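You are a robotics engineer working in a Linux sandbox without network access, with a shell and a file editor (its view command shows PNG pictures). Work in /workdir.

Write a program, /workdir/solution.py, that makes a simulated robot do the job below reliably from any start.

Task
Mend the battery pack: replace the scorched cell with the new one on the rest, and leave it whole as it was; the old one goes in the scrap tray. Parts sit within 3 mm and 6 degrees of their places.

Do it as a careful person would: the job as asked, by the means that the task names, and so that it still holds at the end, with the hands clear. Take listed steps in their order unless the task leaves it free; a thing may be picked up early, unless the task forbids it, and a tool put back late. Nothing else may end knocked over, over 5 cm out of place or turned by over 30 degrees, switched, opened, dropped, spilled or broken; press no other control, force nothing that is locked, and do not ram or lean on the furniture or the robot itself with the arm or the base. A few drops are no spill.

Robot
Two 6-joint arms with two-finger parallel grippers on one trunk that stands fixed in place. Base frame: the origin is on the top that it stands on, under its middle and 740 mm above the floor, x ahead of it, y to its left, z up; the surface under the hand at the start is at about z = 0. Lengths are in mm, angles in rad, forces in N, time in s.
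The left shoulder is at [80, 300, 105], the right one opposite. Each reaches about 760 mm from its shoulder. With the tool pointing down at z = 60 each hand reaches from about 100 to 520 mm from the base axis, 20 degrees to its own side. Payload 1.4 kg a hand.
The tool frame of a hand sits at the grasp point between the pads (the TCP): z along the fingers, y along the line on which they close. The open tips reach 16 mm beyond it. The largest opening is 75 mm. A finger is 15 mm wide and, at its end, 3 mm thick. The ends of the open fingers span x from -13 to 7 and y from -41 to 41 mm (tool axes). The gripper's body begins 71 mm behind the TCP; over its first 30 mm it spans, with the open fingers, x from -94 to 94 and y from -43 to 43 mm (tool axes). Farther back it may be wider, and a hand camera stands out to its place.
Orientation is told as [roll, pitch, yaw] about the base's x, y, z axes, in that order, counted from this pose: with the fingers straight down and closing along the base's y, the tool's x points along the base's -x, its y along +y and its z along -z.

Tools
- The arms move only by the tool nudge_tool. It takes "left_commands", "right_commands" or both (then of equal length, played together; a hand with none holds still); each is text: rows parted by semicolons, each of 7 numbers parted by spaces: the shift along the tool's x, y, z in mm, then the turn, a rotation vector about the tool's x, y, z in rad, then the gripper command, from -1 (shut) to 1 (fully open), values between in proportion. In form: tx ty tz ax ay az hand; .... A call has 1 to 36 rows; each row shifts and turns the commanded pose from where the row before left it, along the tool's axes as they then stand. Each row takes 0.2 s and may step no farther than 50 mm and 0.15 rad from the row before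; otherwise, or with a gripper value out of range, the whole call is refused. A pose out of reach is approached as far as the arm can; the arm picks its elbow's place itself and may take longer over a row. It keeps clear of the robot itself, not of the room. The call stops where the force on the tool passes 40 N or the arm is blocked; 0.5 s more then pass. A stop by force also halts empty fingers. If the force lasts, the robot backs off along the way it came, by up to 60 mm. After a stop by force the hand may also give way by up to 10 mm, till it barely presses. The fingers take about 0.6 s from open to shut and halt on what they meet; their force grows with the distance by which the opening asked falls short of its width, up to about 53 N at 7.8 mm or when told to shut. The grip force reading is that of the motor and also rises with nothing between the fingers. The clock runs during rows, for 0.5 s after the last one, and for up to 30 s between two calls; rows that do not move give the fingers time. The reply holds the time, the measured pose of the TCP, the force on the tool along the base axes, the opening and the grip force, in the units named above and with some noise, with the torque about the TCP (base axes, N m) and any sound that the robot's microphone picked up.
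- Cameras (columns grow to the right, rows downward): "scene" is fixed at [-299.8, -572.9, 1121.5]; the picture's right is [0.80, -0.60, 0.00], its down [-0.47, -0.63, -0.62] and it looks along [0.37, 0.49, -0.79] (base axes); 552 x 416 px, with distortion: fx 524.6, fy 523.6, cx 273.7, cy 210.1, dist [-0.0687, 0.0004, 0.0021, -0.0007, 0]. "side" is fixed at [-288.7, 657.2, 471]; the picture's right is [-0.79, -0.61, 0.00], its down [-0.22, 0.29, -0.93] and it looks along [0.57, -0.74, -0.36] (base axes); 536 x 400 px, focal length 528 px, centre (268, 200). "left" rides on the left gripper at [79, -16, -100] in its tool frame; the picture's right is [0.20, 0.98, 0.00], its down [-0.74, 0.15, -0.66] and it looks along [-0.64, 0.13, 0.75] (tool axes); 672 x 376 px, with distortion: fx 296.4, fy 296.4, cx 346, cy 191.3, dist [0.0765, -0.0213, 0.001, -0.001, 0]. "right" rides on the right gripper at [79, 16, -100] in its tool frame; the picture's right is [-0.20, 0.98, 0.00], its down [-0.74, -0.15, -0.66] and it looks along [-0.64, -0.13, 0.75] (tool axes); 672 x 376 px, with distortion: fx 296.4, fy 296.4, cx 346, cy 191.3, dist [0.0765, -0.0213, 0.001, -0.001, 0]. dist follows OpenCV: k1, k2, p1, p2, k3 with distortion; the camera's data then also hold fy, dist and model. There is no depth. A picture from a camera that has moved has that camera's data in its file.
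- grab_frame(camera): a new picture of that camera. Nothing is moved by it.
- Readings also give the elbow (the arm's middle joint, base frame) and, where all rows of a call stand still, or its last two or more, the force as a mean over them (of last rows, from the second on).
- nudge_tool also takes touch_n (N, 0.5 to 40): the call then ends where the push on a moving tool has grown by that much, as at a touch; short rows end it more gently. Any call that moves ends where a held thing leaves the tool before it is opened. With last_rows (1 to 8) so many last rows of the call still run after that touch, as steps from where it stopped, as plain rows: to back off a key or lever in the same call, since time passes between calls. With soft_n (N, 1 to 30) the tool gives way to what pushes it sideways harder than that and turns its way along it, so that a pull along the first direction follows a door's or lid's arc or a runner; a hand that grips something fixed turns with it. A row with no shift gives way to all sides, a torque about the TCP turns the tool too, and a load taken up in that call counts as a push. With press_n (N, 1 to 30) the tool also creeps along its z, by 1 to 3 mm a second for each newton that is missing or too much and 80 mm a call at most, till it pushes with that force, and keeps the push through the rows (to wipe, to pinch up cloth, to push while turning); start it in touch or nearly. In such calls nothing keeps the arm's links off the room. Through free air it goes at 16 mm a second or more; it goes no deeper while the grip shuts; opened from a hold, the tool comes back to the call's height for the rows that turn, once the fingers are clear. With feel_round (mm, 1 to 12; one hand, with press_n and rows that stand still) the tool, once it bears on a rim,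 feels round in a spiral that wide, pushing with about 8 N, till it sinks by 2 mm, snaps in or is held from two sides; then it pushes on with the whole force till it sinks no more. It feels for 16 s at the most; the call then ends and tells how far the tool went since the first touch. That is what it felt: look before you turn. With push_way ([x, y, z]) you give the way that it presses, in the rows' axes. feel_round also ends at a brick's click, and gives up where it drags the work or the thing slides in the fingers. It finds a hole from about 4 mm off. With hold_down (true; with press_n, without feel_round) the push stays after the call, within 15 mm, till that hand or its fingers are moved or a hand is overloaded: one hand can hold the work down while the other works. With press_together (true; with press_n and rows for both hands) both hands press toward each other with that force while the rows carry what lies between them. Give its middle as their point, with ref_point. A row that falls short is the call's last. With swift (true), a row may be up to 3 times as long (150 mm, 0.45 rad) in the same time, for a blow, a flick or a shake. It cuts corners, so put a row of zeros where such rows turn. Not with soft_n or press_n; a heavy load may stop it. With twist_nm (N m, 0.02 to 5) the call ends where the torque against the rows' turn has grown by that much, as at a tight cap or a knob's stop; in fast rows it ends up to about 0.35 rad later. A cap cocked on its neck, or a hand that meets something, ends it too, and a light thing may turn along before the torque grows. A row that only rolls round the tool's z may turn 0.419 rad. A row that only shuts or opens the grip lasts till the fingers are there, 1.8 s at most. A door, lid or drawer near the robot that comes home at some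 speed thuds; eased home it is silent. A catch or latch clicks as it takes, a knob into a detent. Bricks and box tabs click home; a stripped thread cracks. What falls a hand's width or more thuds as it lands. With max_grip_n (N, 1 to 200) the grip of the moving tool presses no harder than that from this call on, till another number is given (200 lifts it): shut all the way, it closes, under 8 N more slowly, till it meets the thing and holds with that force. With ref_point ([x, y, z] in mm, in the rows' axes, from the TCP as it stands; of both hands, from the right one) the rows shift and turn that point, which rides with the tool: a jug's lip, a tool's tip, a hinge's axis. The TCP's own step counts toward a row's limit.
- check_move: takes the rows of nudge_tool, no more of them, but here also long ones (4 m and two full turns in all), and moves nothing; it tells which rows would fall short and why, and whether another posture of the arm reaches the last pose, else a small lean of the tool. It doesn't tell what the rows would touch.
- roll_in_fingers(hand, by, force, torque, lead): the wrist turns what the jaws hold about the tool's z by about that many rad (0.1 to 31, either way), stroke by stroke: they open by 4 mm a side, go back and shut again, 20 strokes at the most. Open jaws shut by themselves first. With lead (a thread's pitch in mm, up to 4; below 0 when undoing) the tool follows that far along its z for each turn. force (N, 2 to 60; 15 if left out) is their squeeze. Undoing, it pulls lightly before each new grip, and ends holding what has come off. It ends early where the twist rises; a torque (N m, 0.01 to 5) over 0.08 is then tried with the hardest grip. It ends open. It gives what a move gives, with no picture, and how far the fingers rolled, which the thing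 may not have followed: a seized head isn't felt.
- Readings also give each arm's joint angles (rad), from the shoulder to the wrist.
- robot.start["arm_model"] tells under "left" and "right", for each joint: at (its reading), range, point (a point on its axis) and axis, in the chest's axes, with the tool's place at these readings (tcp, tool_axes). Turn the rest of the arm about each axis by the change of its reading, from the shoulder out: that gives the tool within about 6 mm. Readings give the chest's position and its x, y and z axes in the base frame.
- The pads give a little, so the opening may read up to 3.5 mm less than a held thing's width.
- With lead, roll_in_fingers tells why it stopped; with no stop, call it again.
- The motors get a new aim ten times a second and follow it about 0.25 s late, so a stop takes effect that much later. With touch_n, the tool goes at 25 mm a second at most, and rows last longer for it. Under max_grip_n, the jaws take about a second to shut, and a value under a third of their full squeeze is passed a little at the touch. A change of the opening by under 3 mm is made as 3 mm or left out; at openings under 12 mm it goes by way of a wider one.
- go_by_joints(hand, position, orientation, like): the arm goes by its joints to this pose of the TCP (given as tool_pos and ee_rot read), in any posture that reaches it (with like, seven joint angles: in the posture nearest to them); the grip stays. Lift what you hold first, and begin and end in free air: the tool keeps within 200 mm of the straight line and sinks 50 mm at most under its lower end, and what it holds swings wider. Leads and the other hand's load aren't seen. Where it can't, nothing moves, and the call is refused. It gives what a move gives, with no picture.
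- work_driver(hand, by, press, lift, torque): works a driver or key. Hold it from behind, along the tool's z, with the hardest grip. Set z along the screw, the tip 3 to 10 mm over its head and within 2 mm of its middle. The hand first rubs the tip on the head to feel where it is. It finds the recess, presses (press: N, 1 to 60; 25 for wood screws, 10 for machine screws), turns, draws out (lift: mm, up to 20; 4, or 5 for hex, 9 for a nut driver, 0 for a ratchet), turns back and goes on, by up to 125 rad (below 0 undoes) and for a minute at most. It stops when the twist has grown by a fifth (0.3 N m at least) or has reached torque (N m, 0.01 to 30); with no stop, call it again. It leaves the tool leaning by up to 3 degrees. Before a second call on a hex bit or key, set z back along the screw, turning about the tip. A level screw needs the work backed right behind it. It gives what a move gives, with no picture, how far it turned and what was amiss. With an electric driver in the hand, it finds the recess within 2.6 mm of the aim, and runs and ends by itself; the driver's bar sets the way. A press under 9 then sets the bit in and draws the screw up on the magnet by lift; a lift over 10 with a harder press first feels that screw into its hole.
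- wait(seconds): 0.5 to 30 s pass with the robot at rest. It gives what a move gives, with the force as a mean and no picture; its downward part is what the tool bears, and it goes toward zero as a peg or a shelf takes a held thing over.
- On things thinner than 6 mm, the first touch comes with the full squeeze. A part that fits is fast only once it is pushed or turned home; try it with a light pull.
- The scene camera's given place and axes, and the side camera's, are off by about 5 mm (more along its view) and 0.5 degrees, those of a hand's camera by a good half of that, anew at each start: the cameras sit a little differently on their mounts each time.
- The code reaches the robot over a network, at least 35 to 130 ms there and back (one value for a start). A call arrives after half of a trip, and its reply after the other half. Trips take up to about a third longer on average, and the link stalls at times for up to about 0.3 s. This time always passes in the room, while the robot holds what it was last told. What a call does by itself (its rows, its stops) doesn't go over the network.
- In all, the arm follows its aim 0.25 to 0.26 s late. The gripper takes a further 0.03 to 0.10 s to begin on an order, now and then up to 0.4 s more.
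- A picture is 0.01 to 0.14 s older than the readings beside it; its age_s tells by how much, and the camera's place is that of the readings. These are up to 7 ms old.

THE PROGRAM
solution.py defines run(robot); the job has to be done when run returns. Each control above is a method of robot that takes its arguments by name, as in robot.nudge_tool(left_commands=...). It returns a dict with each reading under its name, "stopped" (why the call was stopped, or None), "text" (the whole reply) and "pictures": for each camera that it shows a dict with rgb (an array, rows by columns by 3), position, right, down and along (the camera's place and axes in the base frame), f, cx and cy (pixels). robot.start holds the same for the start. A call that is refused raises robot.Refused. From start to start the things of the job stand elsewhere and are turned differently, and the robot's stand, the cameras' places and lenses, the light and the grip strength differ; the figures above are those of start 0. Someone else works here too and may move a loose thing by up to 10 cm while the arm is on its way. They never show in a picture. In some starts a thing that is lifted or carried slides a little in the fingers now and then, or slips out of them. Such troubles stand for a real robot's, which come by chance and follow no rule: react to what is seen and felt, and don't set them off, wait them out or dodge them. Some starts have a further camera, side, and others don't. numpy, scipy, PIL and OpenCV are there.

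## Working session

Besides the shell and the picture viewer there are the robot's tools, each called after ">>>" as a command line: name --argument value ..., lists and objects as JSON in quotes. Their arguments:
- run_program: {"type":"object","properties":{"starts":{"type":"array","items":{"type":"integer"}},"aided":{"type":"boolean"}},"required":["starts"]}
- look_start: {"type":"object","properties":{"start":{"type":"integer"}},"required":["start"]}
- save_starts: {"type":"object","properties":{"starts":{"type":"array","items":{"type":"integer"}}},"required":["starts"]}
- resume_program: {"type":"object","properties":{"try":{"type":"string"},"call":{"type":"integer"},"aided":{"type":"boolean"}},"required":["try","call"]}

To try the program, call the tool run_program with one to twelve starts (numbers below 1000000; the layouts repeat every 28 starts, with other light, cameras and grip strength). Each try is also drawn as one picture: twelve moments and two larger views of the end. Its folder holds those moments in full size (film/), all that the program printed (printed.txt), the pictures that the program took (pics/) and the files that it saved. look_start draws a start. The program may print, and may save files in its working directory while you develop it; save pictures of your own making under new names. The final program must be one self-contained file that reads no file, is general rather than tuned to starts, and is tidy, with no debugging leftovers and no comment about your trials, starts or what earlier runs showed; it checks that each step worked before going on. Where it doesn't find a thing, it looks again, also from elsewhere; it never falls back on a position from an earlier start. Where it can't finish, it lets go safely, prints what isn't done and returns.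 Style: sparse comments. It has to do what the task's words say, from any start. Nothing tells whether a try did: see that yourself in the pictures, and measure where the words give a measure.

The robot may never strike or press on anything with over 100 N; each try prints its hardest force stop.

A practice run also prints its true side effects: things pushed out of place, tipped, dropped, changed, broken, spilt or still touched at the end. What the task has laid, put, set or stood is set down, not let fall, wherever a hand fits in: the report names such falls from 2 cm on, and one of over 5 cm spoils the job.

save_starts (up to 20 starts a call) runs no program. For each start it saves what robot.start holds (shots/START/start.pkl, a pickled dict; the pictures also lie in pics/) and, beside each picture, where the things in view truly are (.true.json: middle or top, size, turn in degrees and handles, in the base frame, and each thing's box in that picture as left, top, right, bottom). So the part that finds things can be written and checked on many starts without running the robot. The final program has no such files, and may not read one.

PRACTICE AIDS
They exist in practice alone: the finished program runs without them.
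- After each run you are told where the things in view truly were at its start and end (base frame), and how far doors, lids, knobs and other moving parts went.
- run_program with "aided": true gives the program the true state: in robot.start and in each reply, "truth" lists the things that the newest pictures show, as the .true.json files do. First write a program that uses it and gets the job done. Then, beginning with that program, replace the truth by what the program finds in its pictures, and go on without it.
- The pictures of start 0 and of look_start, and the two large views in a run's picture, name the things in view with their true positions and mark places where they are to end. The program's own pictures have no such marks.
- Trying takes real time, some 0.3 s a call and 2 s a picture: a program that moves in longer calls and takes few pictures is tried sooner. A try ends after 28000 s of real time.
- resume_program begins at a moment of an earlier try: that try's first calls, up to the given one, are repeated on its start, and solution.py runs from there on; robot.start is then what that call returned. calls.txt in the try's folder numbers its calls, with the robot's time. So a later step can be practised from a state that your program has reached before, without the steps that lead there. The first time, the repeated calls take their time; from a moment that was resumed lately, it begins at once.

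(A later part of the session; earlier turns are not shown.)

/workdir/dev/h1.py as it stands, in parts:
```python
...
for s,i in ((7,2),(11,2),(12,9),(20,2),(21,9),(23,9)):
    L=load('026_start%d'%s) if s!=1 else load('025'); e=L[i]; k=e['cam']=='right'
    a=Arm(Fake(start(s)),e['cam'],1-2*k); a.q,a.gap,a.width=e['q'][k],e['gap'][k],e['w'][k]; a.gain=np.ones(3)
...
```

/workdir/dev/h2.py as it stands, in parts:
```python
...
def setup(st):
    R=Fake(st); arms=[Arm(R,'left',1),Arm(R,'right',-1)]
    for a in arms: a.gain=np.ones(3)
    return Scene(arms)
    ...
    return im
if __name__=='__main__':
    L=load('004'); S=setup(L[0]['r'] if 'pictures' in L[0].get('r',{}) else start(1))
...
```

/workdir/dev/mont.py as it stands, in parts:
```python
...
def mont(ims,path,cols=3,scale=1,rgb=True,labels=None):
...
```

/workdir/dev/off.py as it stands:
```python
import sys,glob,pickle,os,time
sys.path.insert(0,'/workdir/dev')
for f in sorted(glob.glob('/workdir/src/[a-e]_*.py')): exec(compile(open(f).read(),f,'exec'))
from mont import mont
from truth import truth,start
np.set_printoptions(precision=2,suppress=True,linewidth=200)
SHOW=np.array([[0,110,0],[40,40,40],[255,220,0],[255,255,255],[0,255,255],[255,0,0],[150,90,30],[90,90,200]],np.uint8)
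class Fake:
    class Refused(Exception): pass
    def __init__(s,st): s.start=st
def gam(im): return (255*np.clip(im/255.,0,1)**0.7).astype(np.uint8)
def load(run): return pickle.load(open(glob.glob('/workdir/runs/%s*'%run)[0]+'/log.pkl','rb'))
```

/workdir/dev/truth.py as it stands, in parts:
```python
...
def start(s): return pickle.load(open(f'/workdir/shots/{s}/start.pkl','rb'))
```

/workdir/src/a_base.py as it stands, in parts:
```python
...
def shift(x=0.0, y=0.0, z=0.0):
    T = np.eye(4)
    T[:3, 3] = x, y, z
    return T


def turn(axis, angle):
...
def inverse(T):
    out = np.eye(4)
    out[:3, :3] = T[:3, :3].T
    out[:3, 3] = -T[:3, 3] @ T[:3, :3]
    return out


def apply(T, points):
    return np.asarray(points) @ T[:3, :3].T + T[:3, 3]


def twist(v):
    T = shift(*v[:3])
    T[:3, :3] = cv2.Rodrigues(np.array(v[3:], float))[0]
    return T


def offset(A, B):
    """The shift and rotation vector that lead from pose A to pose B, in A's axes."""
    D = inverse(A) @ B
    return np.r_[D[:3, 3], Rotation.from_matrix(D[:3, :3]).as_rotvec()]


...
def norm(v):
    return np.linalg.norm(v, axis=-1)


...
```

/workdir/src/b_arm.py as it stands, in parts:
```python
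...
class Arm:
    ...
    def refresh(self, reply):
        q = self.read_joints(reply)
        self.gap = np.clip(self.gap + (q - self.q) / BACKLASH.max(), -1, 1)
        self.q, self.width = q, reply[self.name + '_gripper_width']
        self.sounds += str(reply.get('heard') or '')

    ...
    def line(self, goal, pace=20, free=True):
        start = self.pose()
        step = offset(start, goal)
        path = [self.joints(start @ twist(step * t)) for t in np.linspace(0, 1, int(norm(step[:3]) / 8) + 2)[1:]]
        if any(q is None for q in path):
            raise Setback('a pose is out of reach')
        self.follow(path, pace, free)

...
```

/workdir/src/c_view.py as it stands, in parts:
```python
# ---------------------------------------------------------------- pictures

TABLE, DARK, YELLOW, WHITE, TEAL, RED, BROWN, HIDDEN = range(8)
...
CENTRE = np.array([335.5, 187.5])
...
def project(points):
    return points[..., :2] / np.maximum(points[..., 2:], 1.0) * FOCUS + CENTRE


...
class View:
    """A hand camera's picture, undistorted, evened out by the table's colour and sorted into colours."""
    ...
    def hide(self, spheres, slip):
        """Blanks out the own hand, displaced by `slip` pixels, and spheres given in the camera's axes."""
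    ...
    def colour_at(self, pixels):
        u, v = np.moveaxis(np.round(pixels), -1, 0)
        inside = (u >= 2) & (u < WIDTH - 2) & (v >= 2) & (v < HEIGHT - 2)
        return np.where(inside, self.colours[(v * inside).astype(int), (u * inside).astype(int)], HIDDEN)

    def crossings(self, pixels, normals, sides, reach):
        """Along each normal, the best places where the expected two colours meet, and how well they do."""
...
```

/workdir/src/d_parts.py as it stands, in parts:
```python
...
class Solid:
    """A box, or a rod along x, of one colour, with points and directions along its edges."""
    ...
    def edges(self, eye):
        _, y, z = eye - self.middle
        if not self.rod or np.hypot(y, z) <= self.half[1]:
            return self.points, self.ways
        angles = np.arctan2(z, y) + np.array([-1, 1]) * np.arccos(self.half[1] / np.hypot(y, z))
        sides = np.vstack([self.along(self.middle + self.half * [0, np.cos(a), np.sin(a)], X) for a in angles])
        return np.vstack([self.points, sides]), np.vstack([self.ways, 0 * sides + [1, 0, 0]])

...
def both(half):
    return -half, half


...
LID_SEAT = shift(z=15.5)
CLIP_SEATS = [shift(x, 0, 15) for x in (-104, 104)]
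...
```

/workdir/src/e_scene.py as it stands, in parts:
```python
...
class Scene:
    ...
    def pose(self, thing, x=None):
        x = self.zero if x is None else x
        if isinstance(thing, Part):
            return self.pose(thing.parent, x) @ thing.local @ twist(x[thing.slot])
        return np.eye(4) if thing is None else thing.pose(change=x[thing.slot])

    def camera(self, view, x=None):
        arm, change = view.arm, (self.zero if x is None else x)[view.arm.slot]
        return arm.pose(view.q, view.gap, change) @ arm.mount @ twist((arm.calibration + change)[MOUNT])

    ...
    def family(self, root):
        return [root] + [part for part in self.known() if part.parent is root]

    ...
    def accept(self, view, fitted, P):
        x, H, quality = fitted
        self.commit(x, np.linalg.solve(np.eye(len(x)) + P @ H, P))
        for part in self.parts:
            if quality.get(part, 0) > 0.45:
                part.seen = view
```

View /workdir/v/a.png

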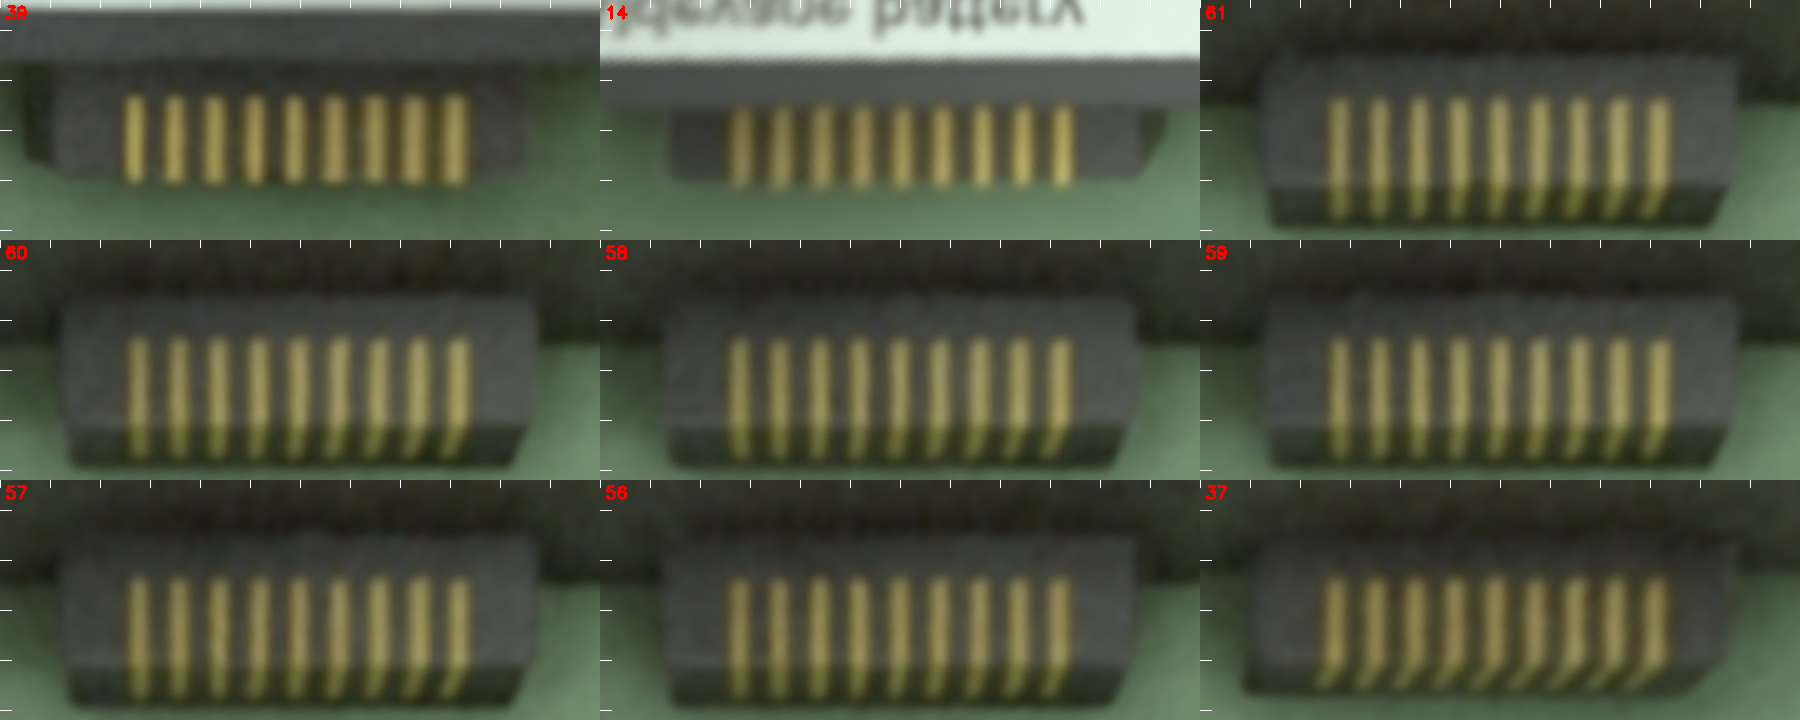

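```bash
cd /workdir; python3 - <<'E'
s=open('src/d_parts.py').read()
a=s.index('PLUG =');b=s.index('LID =')
s=s[:a]+"""PLUG = [Solid(DARK, both(23.5), (17.5, 30), (0, 9))] + [
    Solid(YELLOW, (x - 1, x + 1), (21.5, 30.2), (3, 9.2)) for x in (-16, 16)]
"""+s[b:]
open('src/d_parts.py','w').write(s)
E
cat > dev/geo.py <<'E'
# mean residual per model face, from a joint fit of face offsets and per-view poses
from collections import defaultdict
def collect(S,v,parts,store):
    o,p,n,sd=S.edges(v,parts,S.zero)
    if len(o)<20: return
    pl,sc=v.crossings(project(p),n,sd,4); w=sc*np.exp(-.5*(pl/1.5)**2); k=w.argmax(1); i=np.arange(len(k)); r=pl[i,k]; ok=w[i,k]>.1
    slope=np.c_[n,-np.sum(n*p[:,:2],1)/p[:,2]]*FOCUS/p[:,2:]; C=inverse(S.camera(v)); rows=[]
    for j in range(len(o)):
        T=C@S.pose(o[j]); loc=apply(inverse(T),p[j]); g=slope[j]@T[:3,:3]; d={}
        for si,so in enumerate(o[j].solids):
            if (loc>so.low-1e-4).all() and (loc<so.high+1e-4).all():
                if so.rod:
                    rad=loc*[0,1,1]-so.middle*[0,1,1]
                    if abs(norm(rad)-so.half[1])>1e-4: continue
                    dd={(o[j].name[-4:],si,'r',so.half[1]):g@rad/norm(rad)}
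                    for val in (so.low[0],so.high[0]):
                        if abs(loc[0]-val)<1e-4: dd[(o[j].name[-4:],si,'x',val)]=g[0]
                    d=dd; 
                else:
                    dd={(o[j].name[-4:],so.colour,'xyz'[a],abs(val) if a<2 else val):g[a]*(np.sign(val) if a<2 else 1) for a in range(3) for val in (so.low[a],so.high[a]) if abs(loc[a]-val)<1e-4}
                    if len(dd)>=2: d=dd
        rows.append((r[j],ok[j],np.r_[slope[j],np.cross(p[j],slope[j])],d))
    store.append(rows)
def solve(store,fixed=(),prior=1.):
    keys=sorted({k for rows in store for r in rows for k in r[3]},key=str); ix={k:i for i,k in enumerate(keys)}; H=np.diag([1e4 if k in fixed else 1/prior**2 for k in keys]); b=np.zeros(len(keys)); cnt=np.zeros((len(keys),2)); res=[]
    for rows in store:
        A=np.zeros((len(rows),len(keys)))
        for j,r in enumerate(rows):
            for k,g in r[3].items(): A[j,ix[k]]=g; cnt[ix[k]]+=[1,r[1]]
        ok=np.array([r[1] for r in rows]); A=A[ok]; B=np.array([r[2] for r in rows])[ok]; y=np.array([r[0] for r in rows])[ok]; res+=list(y)
        M=np.eye(len(y))-B@np.linalg.solve(B.T@B+np.diag([1]*3+[4e4]*3),B.T); H+=A.T@M@A; b+=A.T@M@y
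    x=np.linalg.solve(H,b); sd=np.sqrt(np.diag(np.linalg.inv(H))); print('rms',np.std(res),'mad',np.median(np.abs(res)))
    for k,v,s,c in zip(keys,x,sd,cnt): print('  ',k[:3],'%.2f -> %.2f +-%.2f  n=%d hit=%.2f'%(k[3],k[3]+v,s,c[0],c[1]/c[0]))
E
cat > dev/h3.py <<'E'
exec(open('/workdir/dev/h2.py').read().split("if __name__")[0]); exec(open('/workdir/dev/geo.py').read())
L=load('004'); S=setup(start(1))
S.put(S.shell,None,shift(217,-20)@turn(Z,np.radians(-35)),[5,5,.2,1e-3,1e-3,.02]); S.put(S.lid,S.shell,LID_SEAT,SEATED*.01);S.put(S.plug,S.shell,np.eye(4),SEATED*.01)
for c,T in zip(S.clips,CLIP_SEATS): S.put(c,S.shell,T,SEATED*[1,1,.01,1,1,1])
store=[]
for i,e in enumerate(L[1:]):
    a=S.arms[e['h']=='right']; a.refresh(e['r'])
    if 'pic' not in e or 24<i<30 or i>56: continue
    v=View(e['pic'],a); v.hide([],0); S.age(a,v.q)
    fam=S.family(S.shell); f=S.fit(v,lambda x:S.edges(v,fam,x),S.P)
    if f[2].get(None,0)>.5: S.accept(v,f,S.P); collect(S,v,fam,store)
solve(store,[('lid'.rjust(3),DARK,'x',148.),('lid',DARK,'z',9.5)])
E
python3 dev/h3.py
```

```text
rms 0.6832703722703327 mad 0.3402516787101413
   ('clip', 2, 'x') 9.10 -> 9.17 +-0.02  n=4082 hit=0.98
   ('clip', 2, 'y') 17.50 -> 17.13 +-0.04  n=599 hit=0.92
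   ('clip', 2, 'y') 20.50 -> 20.43 +-0.02  n=2056 hit=0.97
   ('clip', 2, 'z') 10.00 -> 10.93 +-0.06  n=1072 hit=1.00
   ('clip', 2, 'z') 13.00 -> 13.34 +-0.05  n=2057 hit=1.00
   ('ctor', 1, 'x') 23.50 -> 23.85 +-0.05  n=456 hit=0.85
   ('ctor', 1, 'y') 30.00 -> 29.85 +-0.06  n=677 hit=0.46
   ('ctor', 1, 'z') 9.00 -> 9.59 +-0.11  n=769 hit=0.48
   ('ctor', 2, 'x') 15.00 -> 14.91 +-0.11  n=469 hit=0.07
   ('ctor', 2, 'x') 17.00 -> 17.83 +-0.03  n=510 hit=0.93
   ('ctor', 2, 'y') 21.50 -> 20.81 +-0.18  n=30 hit=0.73
   ('ctor', 2, 'y') 30.20 -> 30.59 +-0.13  n=158 hit=0.51
   ('ctor', 2, 'z') 9.20 -> 9.94 +-0.12  n=791 hit=0.51
   ('lid', 1, 'x') 148.00 -> 148.01 +-0.01  n=1324 hit=0.91
   ('lid', 1, 'y') 17.00 -> 17.02 +-0.02  n=2713 hit=0.90
   ('lid', 1, 'z') -9.50 -> -8.58 +-0.57  n=23 hit=0.91
   ('lid', 1, 'z') 9.50 -> 9.50 +-0.01  n=3012 hit=0.95
   ('lid', 3, 'x') 35.25 -> 35.28 +-0.02  n=1167 hit=1.00
   ('lid', 3, 'y') 12.30 -> 12.24 +-0.01  n=2255 hit=1.00
   ('lid', 3, 'z') 9.60 -> 9.85 +-0.05  n=3422 hit=1.00
   ('pack', 1, 'x') 148.00 -> 148.18 +-0.40  n=65 hit=0.51
   ('pack', 1, 'y') 17.00 -> 16.79 +-0.22  n=68 hit=0.53
   ('pack', 1, 'z') 6.00 -> 5.61 +-0.70  n=3 hit=1.00
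```

```bash
cd /workdir; python3 - <<'E'
s=open('src/d_parts.py').read()
a=s.index('PLUG =');b=s.index('TRAY =')
s=s[:a]+"""PLUG = [Solid(DARK, both(23.8), (17.5, 29.9), (0, 9.4)), Solid(YELLOW, both(17.7), (21, 30.3), (3, 9.7))]
LID = [Solid(DARK, both(148), both(17), both(9.5)), Solid(WHITE, both(35.3), both(12.25), (9.5, 9.8))]
CLIP = [Solid(YELLOW, both(9.15), both(20.45), (10.7, 13.3))] + [
    Solid(YELLOW, both(9.15), (17.3 * s, 20.45 * s), (-13, 13.3)) for s in (-1, 1)]
"""+s[b:]
open('src/d_parts.py','w').write(s)
E
for sh in "0.15, 0.15" "0.05, 0.05" "0.09, 0.09"; do sed -i "s/^SHADING = np.array(\[[0-9.]*, [0-9.]*/SHADING = np.array([$sh/" src/c_view.py; echo $sh; python3 dev/h3.py | grep "rms\|'lid', 1"; done
```

```text
0.15, 0.15
rms 0.6439364996494139 mad 0.30813566581546326
   ('lid', 1, 'x') 148.00 -> 148.00 +-0.01  n=1323 hit=0.92
   ('lid', 1, 'y') 17.00 -> 17.02 +-0.02  n=2831 hit=0.91
   ('lid', 1, 'z') -9.50 -> -9.12 +-0.52  n=27 hit=0.93
   ('lid', 1, 'z') 9.50 -> 9.50 +-0.01  n=3125 hit=0.95
0.05, 0.05
rms 0.676935471400185 mad 0.320161495831785
   ('lid', 1, 'x') 148.00 -> 148.00 +-0.01  n=1320 hit=0.92
   ('lid', 1, 'y') 17.00 -> 17.02 +-0.02  n=2838 hit=0.89
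   ('lid', 1, 'z') -9.50 -> -9.08 +-0.51  n=32 hit=0.81
   ('lid', 1, 'z') 9.50 -> 9.50 +-0.01  n=3128 hit=0.94
0.09, 0.09
rms 0.6667206628908101 mad 0.31919381128294627
   ('lid', 1, 'x') 148.00 -> 148.00 +-0.01  n=1323 hit=0.91
   ('lid', 1, 'y') 17.00 -> 17.02 +-0.02  n=2839 hit=0.90
   ('lid', 1, 'z') -9.50 -> -9.06 +-0.52  n=30 hit=0.93
   ('lid', 1, 'z') 9.50 -> 9.50 +-0.01  n=3128 hit=0.94
```

```bash
cd /workdir; sed -i "s/^SHADING = np.array(\[[0-9.]*, [0-9.]*/SHADING = np.array([0.17, 0.17/" src/c_view.py
cat > dev/h4.py <<'E'
exec(open('/workdir/dev/h2.py').read().split("if __name__")[0])
from scipy.optimize import least_squares
D=[]
for s in range(28):
    st=start(s); S=setup(st)
    for a in S.arms: D.append(((s,a.side),a.mount,a.width,View(st['pictures'][a.name],a),a.side))
print(np.mean([offset(np.eye(4),d[1]) for d in D[::2]],0),np.std([offset(D[0][1],d[1]) for d in D[::2]],0),np.std([d[2] for d in D]),np.mean([d[2] for d in D]))
for s in (7,11,12,14,20,21,23):
    S=setup(start(s))
    for e in load('026_start%d'%s)[2:]:
        k=e['cam']=='right'; a=S.arms[k]; a.width=e['w'][k]; D.append(((s,a.side),a.mount,a.width,View(e['pic'],a),a.side))
print(np.std([d[2] for d in D[56:]]),np.mean([d[2] for d in D[56:]]))
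keys=sorted({d[0] for d in D})
V=np.array([[7.7,1.2,11],[4.5,6.5,-11.3],[4.5,6.5,-11.3],[2,24,-45], [0,0,8],[-22,0,-20]],float)
t=np.linspace(.12,.88,10)[:,None]
def pts(V,w):
    P=[];W=[];sg=[]
    for k in range(0,len(V),2):
        if k==4 and w<20: continue
        for s in (-1,1):
            a,b=(V[k:k+2]+[0,w/2,0])*[1,s,1]; P.append(a+t*(b-a)); W.append(np.tile((b-a)*s*(-1 if k==4 else 1),(10,1)))
    return np.vstack(P),np.vstack(W)
def proj(V,m,d):
    T=inverse(d[1]@twist(m)); P,W=pts(V,d[2]); p=project(apply(T,P)); n=(project(apply(T,P+.01*W))-p)[:,::-1]*[1,-1]; return p,n/norm(n)[:,None]
M=np.zeros((len(keys),6)); V0=V.copy()
for reach in (14,10,5,3):
    obs=[]
    for d in D:
        p,n=proj(V,M[keys.index(d[0])],d); n=n*np.sign(((p-CENTRE)*n).sum(1)[:1])[:,None]*np.sign(np.sum(n[0]*(p[0]-p[10])))*np.sign(((p-CENTRE)*n).sum(1)[:1])[:,None]
        bg=d[3].colour_at(p+n*(reach+2)); ok=(bg==TABLE)|(bg==WHITE); bg[~ok]=TABLE
        pl,sc=d[3].crossings(p,n,np.c_[0*bg+DARK,bg],reach); obs.append((p+pl[:,:1]*n,n,ok&(sc[:,0]>.3)))
    for it in range(4):
        for i,k in enumerate(keys):
            f=lambda m:np.concatenate([(((proj(V,m,d)[0]-o[0])*o[1]).sum(1))[o[2]] for d,o in zip(D,obs) if d[0]==k]+[m/([3]*3+[.006]*3)*2])
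            M[i]=least_squares(f,M[i],loss='cauchy',x_scale=[1]*3+[.005]*3,max_nfev=6,f_scale=max(1,reach/4)).x
        for sd in (-1,1): 
            j=[k[1]==sd for k in keys]; M[j]-=np.median(M[j],0)
        g=lambda v:np.concatenate([(((proj(v.reshape(-1,3),M[keys.index(d[0])],d)[0]-o[0])*o[1]).sum(1))[o[2]] for d,o in zip(D,obs)]+[(v-V0.ravel())*.5])
        V=least_squares(g,V.ravel(),loss='cauchy',max_nfev=5,f_scale=max(1,reach/4)).x.reshape(-1,3)
    r=g(V.ravel())[:-V.size]; print(reach,len(r),np.median(abs(r)),np.percentile(abs(r),90),np.round(V,2).tolist())
print('mount sd',M.std(0)*[1,1,1,57,57,57]); print('hit',np.mean([o[2] for o in obs[:56]],0).reshape(-1,10).mean(1))
ims=[]
for i in (0,5,20,60):
    d=D[i]; im=cv2.resize(gam(d[3].rgb),None,fx=2,fy=2)
    for u,n in zip(*proj(V,M[keys.index(d[0])],d)): cv2.line(im,np.int32(u*2+.5).tolist(),np.int32((u+3*n)*2+.5).tolist(),(255,0,255))
    ims.append(im[220:600,300:1050])
mont(ims,'v/a.png',2,1)
E
python3 dev/h4.py
```

```text
[  78.7   -16.48 -100.09   -0.6    -0.49    1.3 ] [0.46 0.32 0.28 0.   0.   0.  ] 0.07525466966323088 75.00714285714285
0.0 0.0
14 3932 1.0172967629041576 1.9006141069318796 [[12.17, -5.86, 46.84], [11.89, -0.53, 16.93], [8.54, -2.94, 5.82], [9.15, 8.68, -23.86], [4.04, -0.68, 23.01], [-16.04, 0.3, 3.05]]
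10 1666 0.7733048902110768 2.3050732024997065 [[10.13, -2.53, 10.55], [11.93, 7.22, -11.95], [9.27, 15.2, -28.6], [6.19, 8.74, -18.87], [-4.83, 0.54, 7.6], [-24.91, -0.26, -6.7]]
5 1659 0.6426616520806103 1.30975843938525 [[7.05, 5.63, 8.77], [6.66, 9.22, -13.83], [-1.43, 6.61, -12.22], [21.52, 37.41, -62.89], [-58.7, -3.11, -28.96], [-25.53, -0.4, -10.67]]
3 413 0.25198256055494106 3.233948110299111 [[5.5, 5.47, 11.12], [5.07, 9.0, -11.07], [-2.2, 6.5, -11.16], [11.82, 26.99, -44.08], [-0.84, 4.5, 9.3], [-23.78, -4.74, -19.3]]
mount sd [1.76 1.55 2.33 0.02 0.02 0.52]
hit [0.13 0.03 0.11 0.1  0.01 0.01]
```

View /workdir/v/a.png

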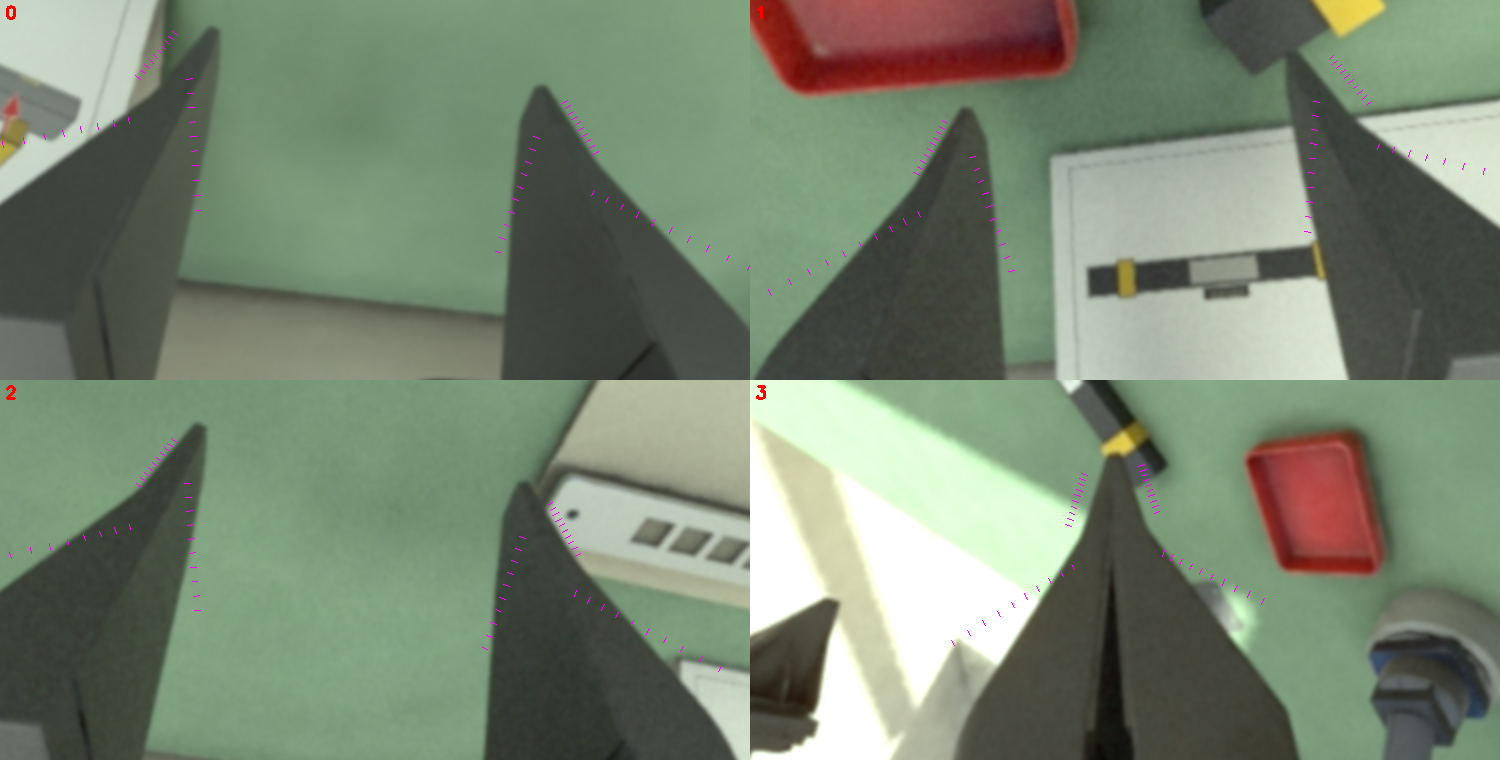

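```bash
cd /workdir; python3 - <<'E'
s=open('dev/h4.py').read()
s=s.replace("V=np.array([[7.7,1.2,11],[4.5,6.5,-11.3],[4.5,6.5,-11.3],[2,24,-45], [0,0,8],[-22,0,-20]],float)",
"""V=np.array([[7.7,1.2,11],[4.5,6.5,-11.3],[4.5,6.5,-11.3],[2,24,-45], [-13,0,5],[-30,0,-25]],float)
Mr=inverse(D[1][1]); LN={0:[(75,1,(431,136),(457,171)),(75,-1,(258,167),(240,205)),(0,1,(344,152),(357,188)),(0,-1,(338,152),(325,190))],2:[(75,1,(457,171),(578,261)),(75,-1,(240,205),(160,290)),(0,1,(357,188),(420,272)),(0,-1,(325,190),(270,280))],4:[(75,1,(425,160),(442,248)),(75,-1,(272,190),(283,326))]}
for k in range(6):
    def f(xy):
        o=[]
        for w,s,a,b in LN[k//2*2]:
            a,b=np.array([a,b])-[10,3.3]; n=(b-a)[::-1]*[1,-1]/norm(b-a); o.append((project(apply(Mr,[xy[0],s*(xy[1]+w/2),V[k,2]]))-a)@n)
        return np.r_[o,xy[1]*3*(k>=4)]
    r=least_squares(f,V[k,:2]); V[k,:2]=r.x; print(V[k],r.fun)""")
s=s.replace("n=n*np.sign(((p-CENTRE)*n).sum(1)[:1])[:,None]*np.sign(np.sum(n[0]*(p[0]-p[10])))*np.sign(((p-CENTRE)*n).sum(1)[:1])[:,None]","n=n*np.sign(np.sum(n[0]*(p[0]-p[10])))")
s=s.replace("[(v-V0.ravel())*.5]","[(v-V0.ravel())*np.r_[[.3,.3,100]*4,[.3,20,100]*2]]").replace("for reach in (14,10,5,3)","for reach in (12,7,4,3)").replace("V=least_squares(g,V.ravel(),loss='cauchy',max_nfev=5,f_scale=max(1,reach/4)).x.reshape(-1,3)","Z0=V[:,2].copy(); V[:,:2]=least_squares(lambda v:g(np.c_[v.reshape(-1,2),Z0].ravel()),V[:,:2].ravel(),loss='soft_l1',max_nfev=5).x.reshape(-1,2)")
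open('dev/h4.py','w').write(s)
E
python3 dev/h4.py
```

```text
[  78.7   -16.48 -100.09   -0.6    -0.49    1.3 ] [0.46 0.32 0.28 0.   0.   0.  ] 0.07525466966323088 75.00714285714285
0.0 0.0
[12.16 -0.72 11.  ] [ 2.44  0.22 -0.12  2.37 -0.  ]
[  9.01   4.25 -11.3 ] [ 2.9  -0.91  0.62  4.75  0.  ]
[  8.14   3.62 -11.3 ] [ 2.47 -1.02  1.36  4.96  0.  ]
[  9.9   16.54 -45.  ] [3.59 0.45 0.33 4.06 0.  ]
[-5.5  -0.71  5.  ] [ 4.66  2.22 -2.12]
[-28.84  -0.72 -25.  ] [ 4.49  2.14 -2.17]
12 2474 0.7736183004556292 2.3903552323383983 [[12.51, -2.55, 11.0], [6.88, 6.4, -11.3], [7.17, 5.66, -11.3], [6.65, 20.29, -45.0], [-11.21, -0.69, 5.0], [-36.08, 0.24, -25.0]]
7 2371 0.5598250679822534 1.2800036293660138 [[9.65, 0.07, 11.0], [6.2, 7.07, -11.3], [7.52, 5.19, -11.3], [6.97, 20.04, -45.0], [-11.46, -0.71, 5.0], [-34.93, 0.14, -25.0]]
4 3836 0.7381777626125335 1.4111030149503472 [[6.81, 2.45, 11.0], [7.53, 5.75, -11.3], [7.49, 5.12, -11.3], [7.13, 19.69, -45.0], [-11.69, -0.72, 5.0], [-35.35, 0.21, -25.0]]
3 3922 0.7392772496132323 1.385071268788918 [[7.08, 2.22, 11.0], [7.33, 5.92, -11.3], [7.44, 5.19, -11.3], [7.24, 19.54, -45.0], [-11.79, -0.7, 5.0], [-36.23, 0.4, -25.0]]
mount sd [2.44 1.5  3.17 0.14 0.75 0.4 ]
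hit [0.8  0.79 0.88 0.81 0.56 0.62]
```

View /workdir/v/a.png

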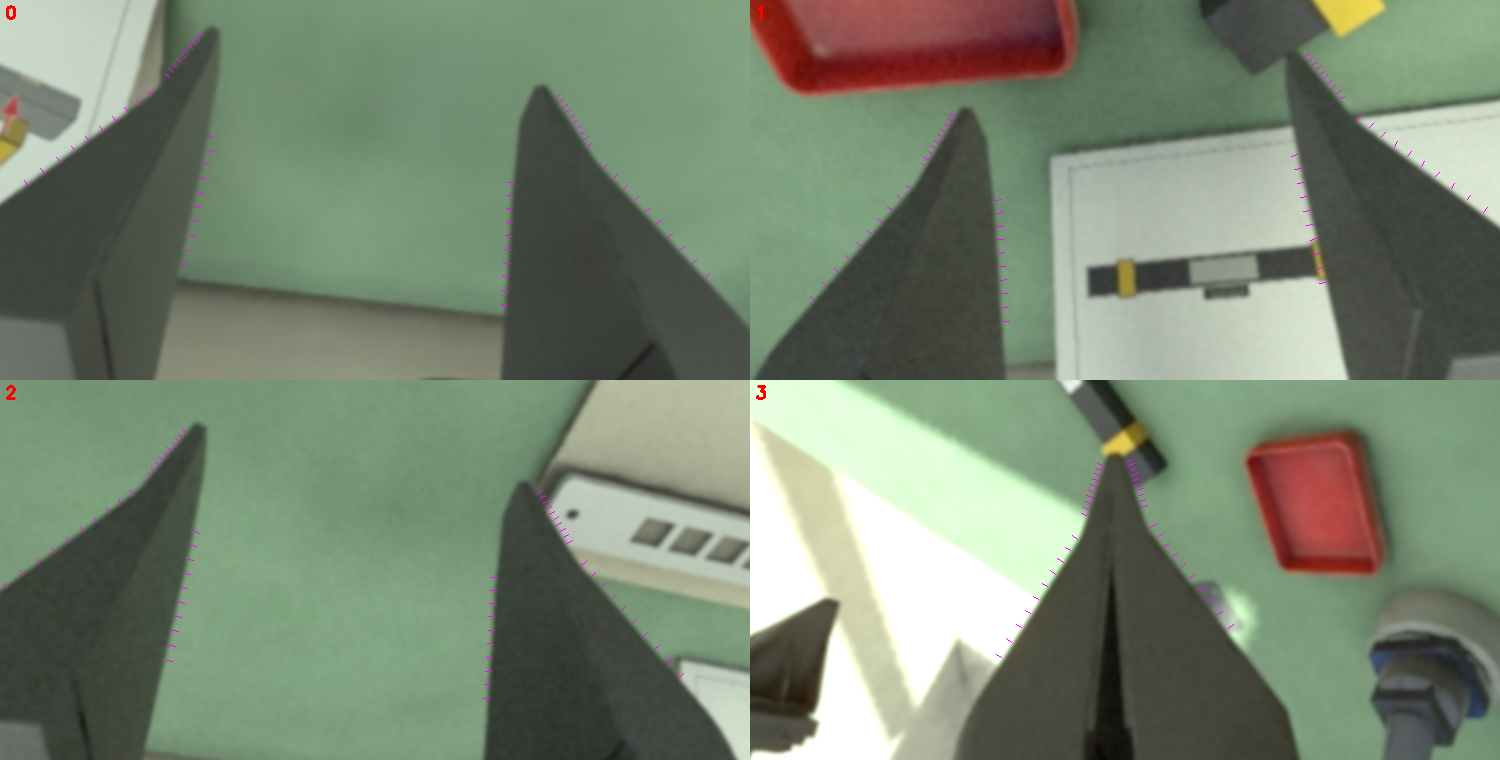

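```bash
cd /workdir; cat >> dev/h4.py <<'E'
R={}
for d,o in zip(D,obs):
    r=((proj(V,M[keys.index(d[0])],d)[0]-o[0])*o[1]).sum(1); R.setdefault((d[4],d[2]>20),[]).append(np.where(o[2],r,np.nan))
import warnings; warnings.simplefilter('ignore')
for k,r in R.items(): print(k); print(np.round(np.nanmedian(r,0).reshape(-1,10),1))
E
sed -i 's/for reach in (12,7,4,3)/for reach in (12,7,4,4,3)/; s/V=np.array(\[\[7.7.*/V=np.array([[7.2,2.2,11],[7.2,5.9,-11.3],[7.2,5.2,-11.3],[7.2,19.6,-45],[-11.8,0,5],[-36,0,-25]],float)/; s/^for k in range(6):/for k in ():/' dev/h4.py; python3 dev/h4.py
```

```text
[  78.7   -16.48 -100.09   -0.6    -0.49    1.3 ] [0.46 0.32 0.28 0.   0.   0.  ] 0.07525466966323088 75.00714285714285
0.0 0.0
12 3924 1.0080917734026071 1.7803097748987051 [[6.91, 2.39, 11.0], [6.97, 6.18, -11.3], [6.92, 5.79, -11.3], [6.58, 20.33, -45.0], [-14.77, -0.04, 5.0], [-36.01, 0.21, -25.0]]
7 3999 0.9807717265062535 1.5701609439503583 [[6.85, 2.43, 11.0], [6.99, 6.17, -11.3], [6.89, 5.78, -11.3], [6.43, 20.5, -45.0], [-13.87, -0.07, 5.0], [-35.32, 0.18, -25.0]]
4 4036 0.9332341717413548 1.5438400041749736 [[7.06, 2.39, 11.0], [7.18, 6.15, -11.3], [7.12, 5.67, -11.3], [6.73, 20.25, -45.0], [-14.14, -0.08, 5.0], [-35.5, 0.29, -25.0]]
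4 4028 0.9790567412852025 1.6358674834169595 [[6.89, 2.53, 11.0], [7.06, 6.24, -11.3], [6.96, 5.85, -11.3], [6.72, 20.28, -45.0], [-14.09, -0.04, 5.0], [-36.22, 0.44, -25.0]]
3 4006 0.9295122062792214 1.5184942840522526 [[7.0, 2.48, 11.0], [7.17, 6.16, -11.3], [7.07, 5.78, -11.3], [6.8, 20.18, -45.0], [-13.89, -0.09, 5.0], [-35.28, 0.23, -25.0]]
mount sd [1.7  1.84 3.25 0.43 0.12 0.31]
hit [0.81 0.82 0.86 0.81 0.54 0.57]
(1, True)
[[-0.8 -0.8 -0.8 -0.8 -0.9 -1.  -1.  -1.1 -1.2 -1.1]
 [ 0.9  0.9  0.9  0.8  0.9  0.9  0.9  0.9  0.9  0.9]
 [-0.9 -0.9 -0.9 -0.9 -1.  -1.  -1.1 -1.1 -1.  -1. ]
 [ 0.7  0.7  0.7  0.7  0.7  0.7  0.7  0.7  0.7  0.7]
 [ 0.4  0.3  0.4  0.5  0.7  0.9  0.7  1.   1.1  1.1]
 [-1.  -1.1 -1.1 -1.2 -1.2 -1.3 -1.3 -1.4 -1.5 -1.6]]
(-1, True)
[[-0.9 -0.9 -0.9 -0.9 -0.9 -1.  -1.  -1.  -1.  -1. ]
 [ 0.5  0.4  0.4  0.4  0.4  0.3  0.3  0.3  0.2  0.2]
 [-0.7 -0.6 -0.6 -0.6 -0.7 -0.7 -0.8 -0.8 -0.8 -0.8]
 [ 0.7  0.8  0.8  0.9  0.9  0.9  0.9  1.   1.   1.1]
 [ 1.6  1.5  1.4  1.4  1.2  1.3  1.2  1.1  1.1  1. ]
 [-0.6 -0.7 -0.6 -0.4 -0.2 -0.2  0.   0.1  0.2  0.4]]
(1, False)
[[-0.7 -0.8 -0.9 -0.8 -0.9 -1.  -1.1 -1.1 -1.3 -1.3]
 [ 1.3  1.3  1.3  1.3  1.3  1.3  1.3  1.3  1.2  1.3]
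 [-1.5 -1.6 -1.5 -1.5 -1.5 -1.4 -1.4 -1.4 -1.4 -1.3]
 [ 0.7  0.7  0.7  0.8  0.8  0.9  0.9  1.   1.1  1.1]]
(-1, False)
[[-0.3 -0.3 -0.2 -0.2 -0.2 -0.3 -0.3 -0.3 -0.4 -0.5]
 [ 1.4  1.3  1.3  1.4  1.3  1.2  1.2  1.2  1.2  1.1]
 [-0.3 -0.2 -0.3 -0.2 -0.2 -0.2 -0.2 -0.1 -0.1  0. ]
 [ 1.3  1.3  1.4  1.5  1.6  1.7  1.8  1.8  1.9  2. ]]
```

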